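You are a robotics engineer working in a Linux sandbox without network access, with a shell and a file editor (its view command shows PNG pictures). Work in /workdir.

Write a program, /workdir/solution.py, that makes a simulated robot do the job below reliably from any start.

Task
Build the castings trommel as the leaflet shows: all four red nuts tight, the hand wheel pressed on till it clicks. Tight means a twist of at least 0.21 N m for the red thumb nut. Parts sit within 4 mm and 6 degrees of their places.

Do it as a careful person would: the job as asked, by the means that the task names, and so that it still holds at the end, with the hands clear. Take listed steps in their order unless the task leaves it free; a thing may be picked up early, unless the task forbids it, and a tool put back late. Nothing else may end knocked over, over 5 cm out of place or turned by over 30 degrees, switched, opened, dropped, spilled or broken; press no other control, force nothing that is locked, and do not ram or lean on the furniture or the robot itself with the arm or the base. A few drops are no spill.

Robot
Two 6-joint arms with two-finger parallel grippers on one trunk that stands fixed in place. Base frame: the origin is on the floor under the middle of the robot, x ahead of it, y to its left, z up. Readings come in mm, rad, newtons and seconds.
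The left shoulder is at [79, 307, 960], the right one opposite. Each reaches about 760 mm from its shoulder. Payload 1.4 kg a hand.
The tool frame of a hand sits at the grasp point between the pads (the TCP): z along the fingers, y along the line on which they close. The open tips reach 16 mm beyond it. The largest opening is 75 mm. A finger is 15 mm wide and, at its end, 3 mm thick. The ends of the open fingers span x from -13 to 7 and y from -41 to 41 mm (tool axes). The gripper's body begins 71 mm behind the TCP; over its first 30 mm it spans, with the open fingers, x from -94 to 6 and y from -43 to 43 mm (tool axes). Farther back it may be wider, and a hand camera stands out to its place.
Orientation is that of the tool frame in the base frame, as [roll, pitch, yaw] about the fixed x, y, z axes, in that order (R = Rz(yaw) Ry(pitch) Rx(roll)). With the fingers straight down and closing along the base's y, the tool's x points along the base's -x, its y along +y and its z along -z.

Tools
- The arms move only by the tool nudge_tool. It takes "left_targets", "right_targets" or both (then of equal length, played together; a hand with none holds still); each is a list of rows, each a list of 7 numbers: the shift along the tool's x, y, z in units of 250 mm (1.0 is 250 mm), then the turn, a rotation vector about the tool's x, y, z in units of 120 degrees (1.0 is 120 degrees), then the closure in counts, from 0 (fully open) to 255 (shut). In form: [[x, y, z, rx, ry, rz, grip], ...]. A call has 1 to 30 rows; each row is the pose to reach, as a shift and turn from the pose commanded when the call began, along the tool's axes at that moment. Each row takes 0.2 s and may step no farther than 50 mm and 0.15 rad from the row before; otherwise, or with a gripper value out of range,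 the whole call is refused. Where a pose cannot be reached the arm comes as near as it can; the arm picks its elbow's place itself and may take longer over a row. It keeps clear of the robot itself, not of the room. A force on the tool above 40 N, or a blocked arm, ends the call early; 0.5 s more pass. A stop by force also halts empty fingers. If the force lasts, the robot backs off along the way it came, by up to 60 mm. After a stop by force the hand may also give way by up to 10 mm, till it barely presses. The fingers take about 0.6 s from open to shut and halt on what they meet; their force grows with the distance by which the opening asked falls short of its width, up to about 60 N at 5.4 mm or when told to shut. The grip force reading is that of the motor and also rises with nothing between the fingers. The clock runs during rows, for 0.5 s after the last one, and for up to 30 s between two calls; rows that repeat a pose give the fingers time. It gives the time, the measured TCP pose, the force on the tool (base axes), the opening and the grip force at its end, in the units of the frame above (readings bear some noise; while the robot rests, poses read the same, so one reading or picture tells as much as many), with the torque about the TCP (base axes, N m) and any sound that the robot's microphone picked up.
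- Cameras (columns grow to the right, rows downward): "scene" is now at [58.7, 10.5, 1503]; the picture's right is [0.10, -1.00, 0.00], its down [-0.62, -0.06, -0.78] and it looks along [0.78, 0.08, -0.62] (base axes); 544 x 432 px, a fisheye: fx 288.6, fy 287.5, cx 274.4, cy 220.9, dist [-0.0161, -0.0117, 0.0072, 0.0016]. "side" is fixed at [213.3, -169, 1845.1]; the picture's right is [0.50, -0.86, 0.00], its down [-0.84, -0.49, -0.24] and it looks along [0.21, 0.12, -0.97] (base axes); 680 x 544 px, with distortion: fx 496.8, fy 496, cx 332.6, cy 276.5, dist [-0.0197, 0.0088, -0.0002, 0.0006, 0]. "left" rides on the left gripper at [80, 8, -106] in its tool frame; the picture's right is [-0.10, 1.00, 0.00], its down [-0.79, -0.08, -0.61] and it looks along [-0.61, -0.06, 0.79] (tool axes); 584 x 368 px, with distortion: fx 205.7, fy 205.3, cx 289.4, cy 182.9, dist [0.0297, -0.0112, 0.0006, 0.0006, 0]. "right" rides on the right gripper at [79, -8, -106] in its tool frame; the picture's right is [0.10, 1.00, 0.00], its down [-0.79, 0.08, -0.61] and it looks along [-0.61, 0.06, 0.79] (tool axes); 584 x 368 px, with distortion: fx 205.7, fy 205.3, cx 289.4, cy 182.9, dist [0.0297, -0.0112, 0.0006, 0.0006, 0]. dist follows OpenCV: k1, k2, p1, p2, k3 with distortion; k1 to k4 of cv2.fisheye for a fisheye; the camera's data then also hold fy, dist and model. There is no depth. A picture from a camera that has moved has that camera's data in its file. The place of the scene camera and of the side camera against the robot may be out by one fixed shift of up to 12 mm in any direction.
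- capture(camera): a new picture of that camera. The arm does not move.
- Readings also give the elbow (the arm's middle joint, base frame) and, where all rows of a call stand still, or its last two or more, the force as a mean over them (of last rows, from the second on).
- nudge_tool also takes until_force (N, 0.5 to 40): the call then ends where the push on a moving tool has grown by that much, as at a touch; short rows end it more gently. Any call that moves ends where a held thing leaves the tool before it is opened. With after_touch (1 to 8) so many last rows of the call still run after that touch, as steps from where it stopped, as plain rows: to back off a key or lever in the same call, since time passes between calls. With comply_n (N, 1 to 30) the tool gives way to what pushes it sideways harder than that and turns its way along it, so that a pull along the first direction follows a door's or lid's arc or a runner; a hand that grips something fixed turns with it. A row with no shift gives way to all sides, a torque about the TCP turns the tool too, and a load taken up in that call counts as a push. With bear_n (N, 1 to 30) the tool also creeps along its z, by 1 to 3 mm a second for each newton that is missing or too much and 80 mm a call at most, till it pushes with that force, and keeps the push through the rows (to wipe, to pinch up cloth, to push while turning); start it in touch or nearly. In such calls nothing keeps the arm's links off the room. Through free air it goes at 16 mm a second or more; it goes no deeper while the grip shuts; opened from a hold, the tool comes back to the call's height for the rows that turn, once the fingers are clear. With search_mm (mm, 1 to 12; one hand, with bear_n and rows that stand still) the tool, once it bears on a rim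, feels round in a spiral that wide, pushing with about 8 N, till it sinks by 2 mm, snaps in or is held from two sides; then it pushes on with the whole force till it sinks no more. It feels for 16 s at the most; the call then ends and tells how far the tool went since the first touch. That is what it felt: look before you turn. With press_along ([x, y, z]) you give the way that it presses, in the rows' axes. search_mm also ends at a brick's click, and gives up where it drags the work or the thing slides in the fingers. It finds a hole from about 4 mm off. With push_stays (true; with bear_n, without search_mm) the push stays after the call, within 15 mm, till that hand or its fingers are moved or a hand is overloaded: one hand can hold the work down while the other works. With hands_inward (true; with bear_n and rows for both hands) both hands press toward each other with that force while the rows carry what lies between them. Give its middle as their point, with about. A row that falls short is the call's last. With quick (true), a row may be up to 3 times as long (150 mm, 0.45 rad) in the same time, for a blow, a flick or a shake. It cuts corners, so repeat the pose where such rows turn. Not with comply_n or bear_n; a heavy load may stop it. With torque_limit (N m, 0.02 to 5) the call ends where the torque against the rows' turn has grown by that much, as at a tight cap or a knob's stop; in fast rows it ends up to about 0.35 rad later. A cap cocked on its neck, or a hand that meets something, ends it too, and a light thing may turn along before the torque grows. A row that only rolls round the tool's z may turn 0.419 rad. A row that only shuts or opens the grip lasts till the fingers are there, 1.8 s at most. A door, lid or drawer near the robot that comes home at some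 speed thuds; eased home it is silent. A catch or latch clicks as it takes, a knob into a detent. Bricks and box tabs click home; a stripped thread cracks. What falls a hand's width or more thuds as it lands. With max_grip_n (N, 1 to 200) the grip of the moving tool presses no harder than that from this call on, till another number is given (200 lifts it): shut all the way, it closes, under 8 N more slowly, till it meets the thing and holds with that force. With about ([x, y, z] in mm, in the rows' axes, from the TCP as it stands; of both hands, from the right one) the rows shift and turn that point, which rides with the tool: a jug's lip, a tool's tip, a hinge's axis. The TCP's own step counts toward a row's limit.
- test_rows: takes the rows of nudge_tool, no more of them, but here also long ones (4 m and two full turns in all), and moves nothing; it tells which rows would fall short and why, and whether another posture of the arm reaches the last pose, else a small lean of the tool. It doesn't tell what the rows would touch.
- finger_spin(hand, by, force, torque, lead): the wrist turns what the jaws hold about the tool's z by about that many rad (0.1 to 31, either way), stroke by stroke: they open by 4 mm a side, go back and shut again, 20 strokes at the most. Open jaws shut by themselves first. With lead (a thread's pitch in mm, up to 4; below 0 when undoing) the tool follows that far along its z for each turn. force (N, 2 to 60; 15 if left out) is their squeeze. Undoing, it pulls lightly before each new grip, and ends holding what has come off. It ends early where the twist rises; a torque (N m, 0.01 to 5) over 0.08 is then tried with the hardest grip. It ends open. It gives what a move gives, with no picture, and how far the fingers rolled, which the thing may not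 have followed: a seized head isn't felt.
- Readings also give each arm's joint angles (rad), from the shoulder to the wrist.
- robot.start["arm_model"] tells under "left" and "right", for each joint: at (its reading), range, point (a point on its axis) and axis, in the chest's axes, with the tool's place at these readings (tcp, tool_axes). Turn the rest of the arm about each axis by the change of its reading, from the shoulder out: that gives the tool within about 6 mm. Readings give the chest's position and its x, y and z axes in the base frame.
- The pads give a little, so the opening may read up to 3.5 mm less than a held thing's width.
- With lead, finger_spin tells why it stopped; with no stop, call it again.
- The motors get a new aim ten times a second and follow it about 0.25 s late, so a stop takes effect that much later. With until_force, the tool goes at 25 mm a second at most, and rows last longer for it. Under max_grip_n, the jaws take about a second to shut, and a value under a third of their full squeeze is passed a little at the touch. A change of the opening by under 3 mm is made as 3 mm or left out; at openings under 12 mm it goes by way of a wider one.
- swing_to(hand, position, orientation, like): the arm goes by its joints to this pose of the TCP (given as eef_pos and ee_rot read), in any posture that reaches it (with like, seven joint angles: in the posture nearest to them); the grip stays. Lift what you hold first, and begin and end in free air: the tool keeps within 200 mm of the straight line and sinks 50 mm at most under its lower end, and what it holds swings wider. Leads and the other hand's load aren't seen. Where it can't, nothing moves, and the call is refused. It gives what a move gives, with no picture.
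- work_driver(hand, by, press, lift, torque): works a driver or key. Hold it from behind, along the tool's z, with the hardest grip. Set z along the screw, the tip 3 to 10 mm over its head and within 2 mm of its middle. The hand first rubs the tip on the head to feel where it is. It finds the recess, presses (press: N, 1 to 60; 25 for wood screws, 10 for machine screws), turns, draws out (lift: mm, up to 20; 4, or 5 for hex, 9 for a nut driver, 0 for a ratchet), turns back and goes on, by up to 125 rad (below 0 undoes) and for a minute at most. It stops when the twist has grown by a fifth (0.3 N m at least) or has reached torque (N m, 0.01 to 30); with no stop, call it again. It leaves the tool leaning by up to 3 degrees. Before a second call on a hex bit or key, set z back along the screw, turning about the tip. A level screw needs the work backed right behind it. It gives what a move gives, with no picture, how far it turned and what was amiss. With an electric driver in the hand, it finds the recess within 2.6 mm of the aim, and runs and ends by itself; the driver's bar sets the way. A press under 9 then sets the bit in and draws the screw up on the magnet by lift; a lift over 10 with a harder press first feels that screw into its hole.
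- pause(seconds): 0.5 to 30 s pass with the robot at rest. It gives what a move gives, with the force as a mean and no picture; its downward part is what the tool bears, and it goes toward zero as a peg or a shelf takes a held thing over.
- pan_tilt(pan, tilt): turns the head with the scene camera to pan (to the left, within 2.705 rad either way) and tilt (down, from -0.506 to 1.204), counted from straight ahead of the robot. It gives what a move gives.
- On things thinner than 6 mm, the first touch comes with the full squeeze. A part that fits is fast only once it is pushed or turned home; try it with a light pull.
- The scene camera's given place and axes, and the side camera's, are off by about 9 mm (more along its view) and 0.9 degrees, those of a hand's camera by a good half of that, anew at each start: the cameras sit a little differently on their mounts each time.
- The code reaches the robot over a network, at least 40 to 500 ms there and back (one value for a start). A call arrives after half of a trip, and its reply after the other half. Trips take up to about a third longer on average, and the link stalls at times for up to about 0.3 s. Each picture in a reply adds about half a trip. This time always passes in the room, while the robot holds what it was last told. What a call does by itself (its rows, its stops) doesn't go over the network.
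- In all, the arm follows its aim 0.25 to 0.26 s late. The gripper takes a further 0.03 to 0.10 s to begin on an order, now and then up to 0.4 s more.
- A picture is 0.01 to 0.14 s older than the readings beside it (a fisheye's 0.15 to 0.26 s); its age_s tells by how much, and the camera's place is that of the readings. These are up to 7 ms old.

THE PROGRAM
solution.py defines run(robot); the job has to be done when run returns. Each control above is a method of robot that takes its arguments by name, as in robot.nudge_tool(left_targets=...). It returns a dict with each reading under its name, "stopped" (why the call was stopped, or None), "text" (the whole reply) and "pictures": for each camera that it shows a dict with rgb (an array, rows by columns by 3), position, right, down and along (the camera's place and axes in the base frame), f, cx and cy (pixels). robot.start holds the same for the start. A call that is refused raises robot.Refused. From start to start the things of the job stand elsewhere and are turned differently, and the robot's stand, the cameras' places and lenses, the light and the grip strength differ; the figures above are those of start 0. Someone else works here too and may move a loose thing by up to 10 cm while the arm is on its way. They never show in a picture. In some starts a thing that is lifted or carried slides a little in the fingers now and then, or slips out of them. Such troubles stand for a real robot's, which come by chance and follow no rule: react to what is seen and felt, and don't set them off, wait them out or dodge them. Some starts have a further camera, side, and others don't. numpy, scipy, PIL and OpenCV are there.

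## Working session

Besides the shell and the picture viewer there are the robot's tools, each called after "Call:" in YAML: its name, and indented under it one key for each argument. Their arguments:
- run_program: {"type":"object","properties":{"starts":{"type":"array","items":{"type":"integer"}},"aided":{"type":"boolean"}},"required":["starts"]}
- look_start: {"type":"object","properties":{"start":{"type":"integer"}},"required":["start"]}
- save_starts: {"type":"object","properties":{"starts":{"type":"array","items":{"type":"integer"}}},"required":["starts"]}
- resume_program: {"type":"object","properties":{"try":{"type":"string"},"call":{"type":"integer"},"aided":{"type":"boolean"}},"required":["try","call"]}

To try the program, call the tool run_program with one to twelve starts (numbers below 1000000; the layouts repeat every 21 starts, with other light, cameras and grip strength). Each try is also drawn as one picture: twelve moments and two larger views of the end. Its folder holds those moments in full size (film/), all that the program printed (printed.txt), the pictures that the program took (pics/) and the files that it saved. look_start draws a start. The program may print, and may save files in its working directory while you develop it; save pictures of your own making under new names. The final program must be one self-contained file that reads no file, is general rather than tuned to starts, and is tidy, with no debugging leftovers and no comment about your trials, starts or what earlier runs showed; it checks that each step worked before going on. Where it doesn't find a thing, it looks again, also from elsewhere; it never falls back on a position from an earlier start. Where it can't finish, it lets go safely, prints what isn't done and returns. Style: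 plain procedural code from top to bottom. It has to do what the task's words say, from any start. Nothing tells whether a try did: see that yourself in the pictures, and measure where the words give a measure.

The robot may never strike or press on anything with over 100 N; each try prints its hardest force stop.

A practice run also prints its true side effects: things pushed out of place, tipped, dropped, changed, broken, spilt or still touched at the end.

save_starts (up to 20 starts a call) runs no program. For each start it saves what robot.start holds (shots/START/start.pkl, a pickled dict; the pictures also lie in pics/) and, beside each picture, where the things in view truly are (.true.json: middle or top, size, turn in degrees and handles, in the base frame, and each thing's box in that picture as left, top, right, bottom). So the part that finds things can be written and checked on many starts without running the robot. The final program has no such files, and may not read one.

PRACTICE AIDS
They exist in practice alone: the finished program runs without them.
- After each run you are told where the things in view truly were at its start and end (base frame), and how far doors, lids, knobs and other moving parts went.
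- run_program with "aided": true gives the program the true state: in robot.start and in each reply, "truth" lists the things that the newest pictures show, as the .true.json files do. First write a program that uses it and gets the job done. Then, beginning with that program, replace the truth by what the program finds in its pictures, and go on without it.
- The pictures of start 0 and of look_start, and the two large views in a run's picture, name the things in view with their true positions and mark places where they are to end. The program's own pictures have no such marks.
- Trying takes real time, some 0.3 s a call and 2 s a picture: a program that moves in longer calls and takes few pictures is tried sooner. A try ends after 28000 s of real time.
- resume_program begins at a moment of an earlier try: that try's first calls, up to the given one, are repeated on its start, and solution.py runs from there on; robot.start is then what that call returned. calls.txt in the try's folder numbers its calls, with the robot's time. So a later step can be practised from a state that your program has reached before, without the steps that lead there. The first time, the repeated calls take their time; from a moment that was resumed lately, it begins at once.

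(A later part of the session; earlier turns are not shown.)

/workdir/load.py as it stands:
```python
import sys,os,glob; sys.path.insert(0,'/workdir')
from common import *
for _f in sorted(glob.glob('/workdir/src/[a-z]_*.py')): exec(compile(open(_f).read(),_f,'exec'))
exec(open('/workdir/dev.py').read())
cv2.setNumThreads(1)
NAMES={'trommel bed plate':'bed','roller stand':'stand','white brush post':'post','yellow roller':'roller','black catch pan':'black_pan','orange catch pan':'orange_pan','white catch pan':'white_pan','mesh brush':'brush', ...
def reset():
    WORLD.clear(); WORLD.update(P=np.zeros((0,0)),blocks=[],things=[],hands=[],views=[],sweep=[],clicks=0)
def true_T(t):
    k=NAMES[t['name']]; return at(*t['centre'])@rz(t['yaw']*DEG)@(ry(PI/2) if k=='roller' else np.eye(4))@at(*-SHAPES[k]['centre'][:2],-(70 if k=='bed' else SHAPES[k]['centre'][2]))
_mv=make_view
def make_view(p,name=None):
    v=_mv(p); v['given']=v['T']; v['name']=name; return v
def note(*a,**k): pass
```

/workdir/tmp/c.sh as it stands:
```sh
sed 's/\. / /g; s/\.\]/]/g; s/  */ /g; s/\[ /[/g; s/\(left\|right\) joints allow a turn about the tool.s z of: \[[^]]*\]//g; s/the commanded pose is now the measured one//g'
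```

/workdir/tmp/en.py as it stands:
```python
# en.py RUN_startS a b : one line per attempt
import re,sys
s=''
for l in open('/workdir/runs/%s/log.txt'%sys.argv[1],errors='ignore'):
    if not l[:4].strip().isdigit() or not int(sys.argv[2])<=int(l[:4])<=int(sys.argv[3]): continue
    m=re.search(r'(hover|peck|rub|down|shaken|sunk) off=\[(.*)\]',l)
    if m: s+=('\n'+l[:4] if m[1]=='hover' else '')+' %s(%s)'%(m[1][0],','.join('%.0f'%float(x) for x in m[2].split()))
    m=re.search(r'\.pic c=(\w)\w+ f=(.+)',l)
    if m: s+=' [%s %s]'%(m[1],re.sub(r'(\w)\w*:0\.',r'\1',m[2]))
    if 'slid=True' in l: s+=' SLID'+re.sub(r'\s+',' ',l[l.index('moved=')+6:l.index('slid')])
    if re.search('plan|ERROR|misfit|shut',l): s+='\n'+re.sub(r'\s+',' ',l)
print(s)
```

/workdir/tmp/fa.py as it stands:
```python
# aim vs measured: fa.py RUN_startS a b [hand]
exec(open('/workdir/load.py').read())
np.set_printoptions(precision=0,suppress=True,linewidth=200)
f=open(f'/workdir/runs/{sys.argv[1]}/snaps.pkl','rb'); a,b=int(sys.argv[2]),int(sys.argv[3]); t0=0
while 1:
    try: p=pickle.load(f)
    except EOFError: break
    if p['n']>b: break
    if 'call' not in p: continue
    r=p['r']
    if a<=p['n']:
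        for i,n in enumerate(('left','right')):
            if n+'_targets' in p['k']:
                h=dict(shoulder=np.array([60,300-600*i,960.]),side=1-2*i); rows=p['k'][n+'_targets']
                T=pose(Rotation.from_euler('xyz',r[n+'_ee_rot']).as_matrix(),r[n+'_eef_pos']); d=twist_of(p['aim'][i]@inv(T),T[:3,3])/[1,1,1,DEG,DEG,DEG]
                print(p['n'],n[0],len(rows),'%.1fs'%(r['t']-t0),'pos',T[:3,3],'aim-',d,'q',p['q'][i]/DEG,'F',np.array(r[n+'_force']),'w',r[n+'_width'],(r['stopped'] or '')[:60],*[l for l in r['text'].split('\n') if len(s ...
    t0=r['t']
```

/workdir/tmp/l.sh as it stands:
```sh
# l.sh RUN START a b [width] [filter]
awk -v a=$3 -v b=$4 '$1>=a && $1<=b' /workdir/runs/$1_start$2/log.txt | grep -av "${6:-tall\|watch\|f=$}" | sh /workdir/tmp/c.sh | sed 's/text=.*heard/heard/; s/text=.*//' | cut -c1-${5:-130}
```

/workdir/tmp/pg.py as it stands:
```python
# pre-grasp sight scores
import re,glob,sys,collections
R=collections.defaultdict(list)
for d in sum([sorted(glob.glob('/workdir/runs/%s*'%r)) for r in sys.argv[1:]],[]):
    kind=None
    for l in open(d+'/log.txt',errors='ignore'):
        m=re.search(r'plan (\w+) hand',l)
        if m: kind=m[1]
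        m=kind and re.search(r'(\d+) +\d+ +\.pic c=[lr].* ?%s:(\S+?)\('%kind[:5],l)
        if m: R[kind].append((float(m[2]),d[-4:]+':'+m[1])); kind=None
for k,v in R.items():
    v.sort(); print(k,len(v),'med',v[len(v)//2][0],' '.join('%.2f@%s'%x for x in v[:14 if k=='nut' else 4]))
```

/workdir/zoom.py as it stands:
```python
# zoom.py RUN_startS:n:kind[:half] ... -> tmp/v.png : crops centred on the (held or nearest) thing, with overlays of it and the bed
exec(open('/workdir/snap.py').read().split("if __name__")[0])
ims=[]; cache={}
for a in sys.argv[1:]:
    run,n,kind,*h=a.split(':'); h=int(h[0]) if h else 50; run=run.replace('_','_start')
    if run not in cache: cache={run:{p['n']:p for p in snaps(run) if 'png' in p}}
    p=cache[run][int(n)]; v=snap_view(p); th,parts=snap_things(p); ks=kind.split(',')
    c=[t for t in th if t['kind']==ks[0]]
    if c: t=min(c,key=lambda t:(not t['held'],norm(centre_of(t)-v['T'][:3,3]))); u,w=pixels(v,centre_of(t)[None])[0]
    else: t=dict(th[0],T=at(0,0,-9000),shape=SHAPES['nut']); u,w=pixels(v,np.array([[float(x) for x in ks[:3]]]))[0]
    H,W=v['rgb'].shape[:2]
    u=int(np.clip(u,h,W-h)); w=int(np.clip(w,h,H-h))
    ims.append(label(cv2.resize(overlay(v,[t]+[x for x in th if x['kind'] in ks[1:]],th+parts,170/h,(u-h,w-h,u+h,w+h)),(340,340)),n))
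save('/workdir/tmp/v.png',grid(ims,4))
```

```bash
cd /workdir && export OMP_NUM_THREADS=1 OPENBLAS_NUM_THREADS=1 && sh tmp/l.sh 017 1122 418 436 120 "tall\|watch\|f=$\|hang\|route"; python3 tmp/fa.py 017_start1122 424 430 | sh tmp/c.sh; cat tmp/sm.py | head -30; python3 tmp/sm.py 017; python3 tmp/pg.py 016 017 | cut -c1-200
```

```text
 418 990 at grasp miss=[0.1 0.4 -0.7]
 419 991 shut width=2.00 due=1.80
 420 993 lifted short=-4.17
 422 998 .pic c=right f=bed:0.59(0.4) black:0.44(3.4)
 424 1001 hover off=[2.7 -4.2 4.8] attempt=0
 424 1001 .pic c=right f=bed:0.54(1.4)
 425 1005 peck off=[-0.2 -2.7 -2.7]
 426 1006 down off=[-0.2 -3.5 2.5]
 427 1011 shaken off=[0.5 -0.7 0.7]
 430 1014 misfit black_pan found=True shift=[0.7 -2.8 3.7] turn=2.58
 430 1014 .pic c=right f=bed:0.60(1.2) black:0.52(4.5)
 432 1019 misfit black_pan found=True shift=[0.5 -0.5 3 ] turn=2.63
 432 1019 .pic c=right f=bed:0.58(1.8) black:0.54(2.5)
 434 1025 misfit black_pan found=True shift=[-1 -1.1 2.9] turn=2.72
 434 1025 ERROR e=the black_pan does not sit in its place
 434 1025 .pic c=right f=bed:0.60(0.8) black:0.61(1.7)
425 r 13 4.1s pos [390 74 790] aim- [-6 -6 -15 -1 0 -0] q [49 55 67 45 12 46] F [0 1 3] w 2.0 
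426 r 2 1.0s pos [389 74 790] aim- [-2 -3 -8 -0 -1 -0] q [49 55 67 46 12 46] F [2 3 2] w 2.0 
427 r 20 4.6s pos [391 74 788] aim- [-6 -7 -16 -1 1 0] q [49 55 67 45 12 46] F [-5 -6 4] w 2.0 
428 r 5 1.8s pos [393 75 791] aim- [-1 -1 -3 0 -1 -0] q [49 56 65 47 12 46] F [-1 -1 0] w 17.0 
429 r 6 1.9s pos [388 77 841] aim- [-2 0 1 1 -1 -1] q [49 53 59 57 11 46] F [-4 -6 -1] w 17.0 
# summary of a run: python3 tmp/sm.py RUN [starts]
import sys,glob,re
for d in sorted(glob.glob('/workdir/runs/%s_start*'%sys.argv[1])):
    s=d.split('start')[-1]
    if sys.argv[2:] and s not in sys.argv[2:]: continue
    out=[];t0=0;last=None
    for l in open(d+'/log.txt'):
        m=re.match(r'\s*(\d+)\s+(\d+) (== (\w+) (\w+)|ERROR e=(.*)|SAID e=(.*)|CRASH|!! .*(heard[^|]*))',l)
        if not m: continue
        n,t=int(m[1]),int(m[2])
        if m[4]: out.append('%s%d%s'%(m[4][:2],t-t0,'' if m[5]=='True' else '!'));t0=t
        elif m[6]: e=m[6].replace('the ',''); out.append('[%d %s]'%(n,e[:38] if e!=last else '"')); last=e
        elif m[7]: out.append('=> '+m[7][:24])
        elif m[8]: out.append('<%d %s>'%(n,m[8][7:30].strip()))
        else: out.append('CRASH')
    print(s,'L%d'%(int(s)%21),' '.join(out))
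1114 L1 ta46 pl150 st47 [121 stand does not sit in its place] st78 nu217 nu223 ro35 ro31 ro30 ro35 bl35 or37 wh38 po51 po45 br36 nu161 nu168 dr41 ho76 <690 snap> wh77 cl8 => The trommel is built.
1115 L2 ta43 pl114 st49 [109 stand does not sit in its place] st88 nu216 nu201 ro37 ro33 ro27 ro26 bl45 or46 wh34 po37 po63 br45 nu172 nu171 dr85 ho44 <699 snap> wh86 cl11 => The trommel is built.
1116 L3 ta45 pl115 st57 st35 nu223 nu231 ro62 ro30 ro54 ro60 bl35 or35 wh44 po50 po44 br45 nu179 nu170 dr80 ho36 <697 snap> wh79 cl9 => The trommel is built.
1118 L5 ta51 pl127 st52 st44 nu257 nu251 ro34 ro34 ro38 ro33 bl52 or38 wh40 po53 po53 br70 nu193 nu180 dr44 ho33 <668 snap> wh81 cl10 => The trommel is built.
1119 L6 ta53 pl199 st53 [135 stand does not sit in its place] st103 nu241 nu239 ro38 ro39 ro33 ro32 bl38 [415 orange_pan is not where it was] or90 wh36 po46 po53 br40 nu173 nu174 dr49 ho85 <712 snap> wh91 cl10 => The trommel is built.
1122 L9 ta46 [40 nut is not where it was] pl216 st62 st46 nu214 nu224 ro77 ro35 ro30 ro27 [434 black_pan does not sit in its place] bl84 or37 wh129 po45 po44 br33 nu154 nu162 dr46 ho46 <762 snap> wh75 cl10 => The trommel is built.
1125 L12 ta46 pl0 st56 st34 nu216 nu234 ro33 ro38 ro40 ro36 bl35 or43 wh34 po46 po43 br29 nu175 nu166 dr46 ho134 <644 snap> wh73 cl8 => The trommel is built.
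1127 L14 ta43 pl155 st49 st29 nu228 nu211 ro32 ro33 ro27 ro26 bl35 or31 wh41 po39 po42 br45 nu223 nu199 dr47 ho39 <724 snap> wh75 cl9 => The trommel is built.
1128 L15 ta48 pl226 st54 st46 nu258 nu229 ro37 ro33 ro37 ro31 bl36 or69 wh36 po53 po43 br85 nu178 nu207 dr45 ho46 <728 snap> wh91 cl11 => The trommel is built.
1129 L16 ta46 pl169 st57 st38 nu220 nu238 ro35 ro53 ro29 ro28 bl50 or54 wh37 po46 po44 br34 nu164 nu169 dr42 [644 hopper is not where it was] [658 "] [672 "] [686 "] [700 "] ho87! cl9 => Not done: hopper, wheel
1130 L17 ta47 pl144 st53 [121 stand does not sit in its place] st90 nu211 [233 nut is not where it was] nu243 ro37 ro28 ro37 ro36 bl36 or47 wh41 po40 po42 br30 nu166 nu174 dr41 ho53 <702 snap> wh80 cl12 => The trommel is built.
1149 L15 ta47 pl219 st56 st56 nu232 nu249 ro37 ro33 ro32 ro32 bl47 or41 wh42 po48 po48 br61 nu173 nu218 dr70 ho63 <730 snap> wh83 cl13 => The trommel is built.
stand 61 med 0.54 0.46@1122:124 0.46@1127:93 0.47@1149:118 0.48@1099:119
nut 104 med 0.73 0.00@1102:262 0.08@1122:40 0.09@1130:233 0.48@1107:202 0.51@1149:597 0.55@1149:580 0.57@1128:606 0.59@1128:589 0.63@1100:524 0.64@1122:160 0.67@1129:137 0.69@1125:60 0.70@1096:195 0.7
roller 98 med 0.54 0.18@1095:385 0.18@1095:420 0.42@1127:299 0.43@1092:279
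black_pan 26 med 0.54 0.06@1110:472 0.38@1119:399 0.42@1114:388 0.42@1115:372
orange_pan 24 med 0.61 0.09@1119:415 0.48@1114:404 0.50@1122:457 0.53@1096:370
white_pan 24 med 0.59 0.45@1122:473 0.46@1102:473 0.48@1128:435 0.49@1096:388
post 47 med 0.55 0.35@1107:189 0.41@1114:459 0.45@1122:539 0.46@1111:423
brush 26 med 0.72 0.45@1116:470 0.65@1107:542 0.66@1100:502 0.66@1112:462
drum 29 med 0.67 0.53@1102:726 0.54@1118:610 0.55@1149:656 0.57@1099:695
hopper 31 med 0.46 0.28@1129:672 0.28@1129:700 0.30@1129:658 0.30@1129:686
wheel 21 med 0.46 0.40@1105:748 0.43@1103:630 0.43@1114:664 0.43@1130:676
```

```bash
cd /workdir && export OMP_NUM_THREADS=1 OPENBLAS_NUM_THREADS=1 && grep -n "def add_thing" -A8 src/e_know.py; for s in 1122:white_pan 1125:hopper 1115:drum 1116:drum 1128:brush 1128:orange_pan 1114:hopper; do IFS=: read a k <<< "$s"; n=$(grep -a "plan $k" runs/017_start$a/log.txt | tail -1 | awk '{print $1}'); m=$(grep -a "== $k" runs/017_start$a/log.txt | awk '{print $1}'); echo "== $a $k $n $m"; python3 tmp/en.py 017_start$a $n $m | cut -c1-190; done
```

```text
153:def add_thing(kind):
154-    thing = enrol(dict(kind=kind, shape=SHAPES[kind], local=np.eye(4), T=np.eye(4), on=None, hand=None, found=False), np.eye(6))
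155-    WORLD['things'].append(thing)
156-    return thing
157-
158-
159-def known():
160-    return [thing for thing in WORLD['things'] if thing['found']]
161-
== 1122 white_pan 471 516

 471 1098 plan white_pan hand=right cost=0.31 k=125 spot=False  [r w45(3.0)]
 476 1111 shut width=2.00 due=1.80  [r b56(1.7) w62(2.6)]
 481 h(1,-9,4) [r b57(1.2)] p(1,-1,-1) r(4,-4,-0) [r b58(0.6)]
 487 h(2,-1,7) [l b45(3.7) w55(2.0)] p(1,-2,-3) d(1,-1,3) s(2,-2,3) s(2,-4,2)
 494 h(1,1,7) [r b55(0.4)] p(2,-3,1) r(1,-2,-3) d(1,-1,2) s(1,-4,2) s(3,-6,3)
 501 h(-0,-1,7) [r b57(0.7)] p(2,-0,0) d(2,-2,7) s(4,-0,5) s(3,-0,5) s(4,-0,5)
 508 h(1,0,6) [r b57(0.5)] p(-0,-3,-3) d(2,-4,3) s(2,-3,2)
 514 1220 misfit white_pan found=True shift=[ 2.4 -0.7 3.2] turn=2.82  [r b53(1.7) w57(2.9)]
 516 1227 misfit white_pan found=True shift=[1.2 1. 1.5] turn=1.56  [r b55(1.3) w61(3.3)]
== 1125 hopper 568 615

 568 1350 plan hopper hand=left cost=0.03 k=19 spot=False  [l l63(1.7) h54(2.0)]
 573 1361 shut width=55.20 due=56  [l b84(1.7) h44(2.9)] [l b81(0.7)]
 580 h(5,1,6) [r b59(0.7) h58(3.3)] p(-0,-2,-1) r(-2,-0,-1) SLID[-0.9 -0. 2.4 -1.4 -2.8 1.4] 
 584 h(-7,-4,3) [l b78(0.7) h48(0.5)] p(-2,-3,-4) r(-4,-2,-3)
 588 h(-1,-1,7) [l b86(0.8)] p(-1,-3,-3) r(-2,-2,-3)
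 592 h(-1,-1,5) [l b85(0.7)] p(1,-2,-3) r(-4,-1,-3)
 596 h(-2,-1,6) [l b83(0.3)] p(-2,-2,-3) r(-2,-2,-4)
 600 h(0,-1,6) [l b80(0.2)] p(-0,-5,-3) r(-2,-2,-4)
 604 h(-0,-1,6) [l b80(0.1)] p(-2,-0,-3) r(-4,-2,-4)
 608 h(-1,-2,5) [l b81(0.6)] p(-2,-6,-3) r(-7,-2,-11) d(-6,0,-1)
 615 1484 misfit hopper found=True shift=[-1.6 0.1 -0.4] turn=1.69  [l b84(1.8) h53(3.3)]
 615 1484 plan wheel hand=right cost=0.13 k=12 spot=False 
== 1115 drum 629 649

 629 1480 plan drum hand=right cost=0.70 k=3 spot=False  [l l73(1.5) b53(0.9) d70(0.6)] [r l61(1.1) d61(0.9)]
 636 1499 shut width=9.80 due=10  [r b58(1.9) d50(1.0)]
 643 h(1,-2,1) [r b53(1.1)] p(1,2,-3) d(0,1,3) s(-0,0,-1)
 649 1532 misfit drum found=True shift=[-0.4 0.2 -0.2] turn=0.50  [r b58(0.8) d56(1.1)]
== 1116 drum 633 651

 633 1546 plan drum hand=right cost=0.54 k=3 spot=False  [l r63(3.7) d65(2.2)] [r b33(1.1) d58(1.4)]
 639 1563 shut width=9.70 due=10  [r b62(2.8) d49(0.9)]
 646 h(2,-1,0) [r b55(1.8)] p(-1,0,-5) d(-1,-0,0)
 651 1594 misfit drum found=True shift=[-1.3 -0.4 -0.8] turn=0.49  [r b66(0.2) d52(0.8)]
== 1128 brush 488 518

 488 1236 plan brush hand=right cost=2.05 k=127 spot=False  [r r87(0.7) b72(1.2)]
 493 1249 shut width=63.70 due=63.40  SLID[-5.9 -0. -5.7 0.5 13.1 0.2]  [r b79(0.7) b54(1.2)] [r b63(0.2) b57(0.5)]
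 500 h(3,-3,2) [r b67(0.2)] p(-1,2,4) r(0,0,3) [r b53(0.2)]
 506 h(0,1,3) [l b35(0.1) b50(1.9)] p(0,-1,2) r(2,-1,-10) d(1,-0,17) s(1,1,4) s(0,0,4) s(-0,-1,3)
 516 1316 misfit brush found=True shift=[0.4 1.1 3.8] turn=9.00  [r b66(0.5) b33(2.1)]
 518 1321 misfit brush found=True shift=[1.8 0.2 2.1] turn=3.23  [r b69(2.3) b71(2.6)]
== 1128 orange_pan 409 432

 409 1035 plan orange_pan hand=right cost=0.30 k=94 spot=False  [r r72(1.8) o72(0.9)]
 414 1049 shut width=2.10 due=1.80  [r b59(1.9) o53(1.5)]
 421 h(2,2,3) [r b68(1.9)] p(0,2,-3) d(-0,5,2) s(-0,6,1)
 426 h(1,2,8) [r b65(0.6)] p(1,-0,-1) r(1,0,-5) d(1,0,0)
 432 1104 misfit orange_pan found=True shift=[1.3 0.5 0. ] turn=0.99  [r b64(0.5) o59(0.1)]
== 1114 hopper 642 661

 642 1533 plan hopper hand=left cost=0.03 k=19 spot=False  [l l58(2.8) h45(1.9)] [l l63(0.7) h55(4.7)]
 647 1545 shut width=55.40 due=56  [l b76(2.1) h47(2.9)] [l b75(1.6)]
 654 h(-0,-0,5) [r b47(1.5) h48(3.9)] p(-1,-1,-1) r(-1,3,-6) d(-1,2,-1)
 661 1580 misfit hopper found=True shift=[-0.4 -0.3 -0.9] turn=1.19  [l b72(1.9) h53(3.5)]
 661 1580 plan wheel hand=right cost=0.44 k=1 spot=False 
```

```bash
cd /workdir && export OMP_NUM_THREADS=1 OPENBLAS_NUM_THREADS=1 && cat tmp/es.py; python3 tmp/es.py hopper 24 015 016 017 | cut -c1-200; python3 zoom.py 017_1125:580:hopper,bed:80 017_1125:584:hopper,bed:100 017_1125:588:hopper,bed:100 017_1125:608:hopper,bed:100
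```

```text
# entry statistics: es.py KIND ENTRY RUN...
import re,glob,sys
K,E=sys.argv[1],float(sys.argv[2])
for d in sum([sorted(glob.glob('/workdir/runs/%s*'%r)) for r in sys.argv[3:]],[]):
    on=False;s='';out=[]
    for l in open(d+'/log.txt'):
        m=re.search(r'(\d+) +\d+ plan (\w+) hand=(\w)\w+ cost=\S+ k=(\d+)',l)
        if m:
            if on and 'p' in s: out.append(s)
            on=K in m[2]; s=m[1]+':'
        if on:
            m=re.search(r'(peck|rub|down|shaken) off=\[(.*)\]',l)
            if m: v=[float(x) for x in m[2].split()]; s+='%s%.1f'%(m[1][0],v[2]+E*(m[1] in('peck','rub')))
            m=re.search(r'misfit.*shift=\[(.*)\] turn=(.*)',l)
            if m: s+=' M%.1f/%.0f'%(float(m[1].split()[2]),float(m[2]))
            if 'ERROR' in l: s+=' ERR'
    if on and 'p' in s: out.append(s)
    print(d[-4:],' | '.join(out))
1072 743:p21.8r17.2d-1.7 M-0.9/1
1073 764:p17.7d-0.2 M0.4/0
1076 836:p24.6r24.9p24.6r24.6p24.7r24.9p17.0d1.0 M1.0/1
1077 718:p17.1d0.6 M1.4/0
1079 
1080 792:p19.3d18.3s17.8s18.1s17.2 ERR | 842:p20.7r15.4d0.4 M1.7/2
1083 567:p18.4d0.2 M0.2/2
1085 
1086 785:p18.1d-0.5 M-1.5/1
1087 721:p23.6r19.0d0.0 M1.4/0
1088 790:p18.2d0.9 M1.1/1
1089 718:p17.0d0.6 M-0.2/1
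1092 646:p15.2d1.9s1.5 M1.5/0
1095 
1096 676:p22.6r22.4p23.8r24.0p24.2r24.2p15.7d1.0 M-0.1/1
1099 710:p16.1d0.3 M0.3/0
1100 701:p21.2r21.3p23.3r18.0d0.0 M-0.7/1
1102 741:p17.3d2.0s1.0 M2.7/2 M1.7/1
1103 610:p16.8d-0.3 M0.1/1
1105 719:p24.1r24.8p15.4d1.2 M1.5/5 M0.2/3
1107 
1110 788:p19.3d0.7 M0.5/1
1111 643:p23.9r16.0d0.6 M-0.1/1
1112 651:p24.1r17.2d0.9 M0.4/1
1114 642:p22.7r18.1d-1.0 M-0.9/1
1115 650:p23.6r24.1p16.7d0.3 M0.3/1
1116 652:p17.7d0.5 M1.2/0
1118 625:p17.0d1.0 M0.5/1
1119 665:p18.5d0.4 M1.5/1
1122 715:p22.0r17.4d-1.2 M0.3/2
1125 568:p22.7r22.9p20.5r20.9p21.0r20.6p20.9r21.3p20.8r20.5p20.7r20.5p20.8r20.3p20.6r13.4d-0.9 M-0.4/2
1127 677:p16.4d-0.6 M-0.5/2
1128 678:p17.6d-0.2 M-0.9/1
1129 
1130 651:p24.7r24.9p24.4r19.9d1.1 M2.5/1 M1.4/1
1149 678:p23.6r20.8p24.0r18.8d0.3 M-0.7/1
```

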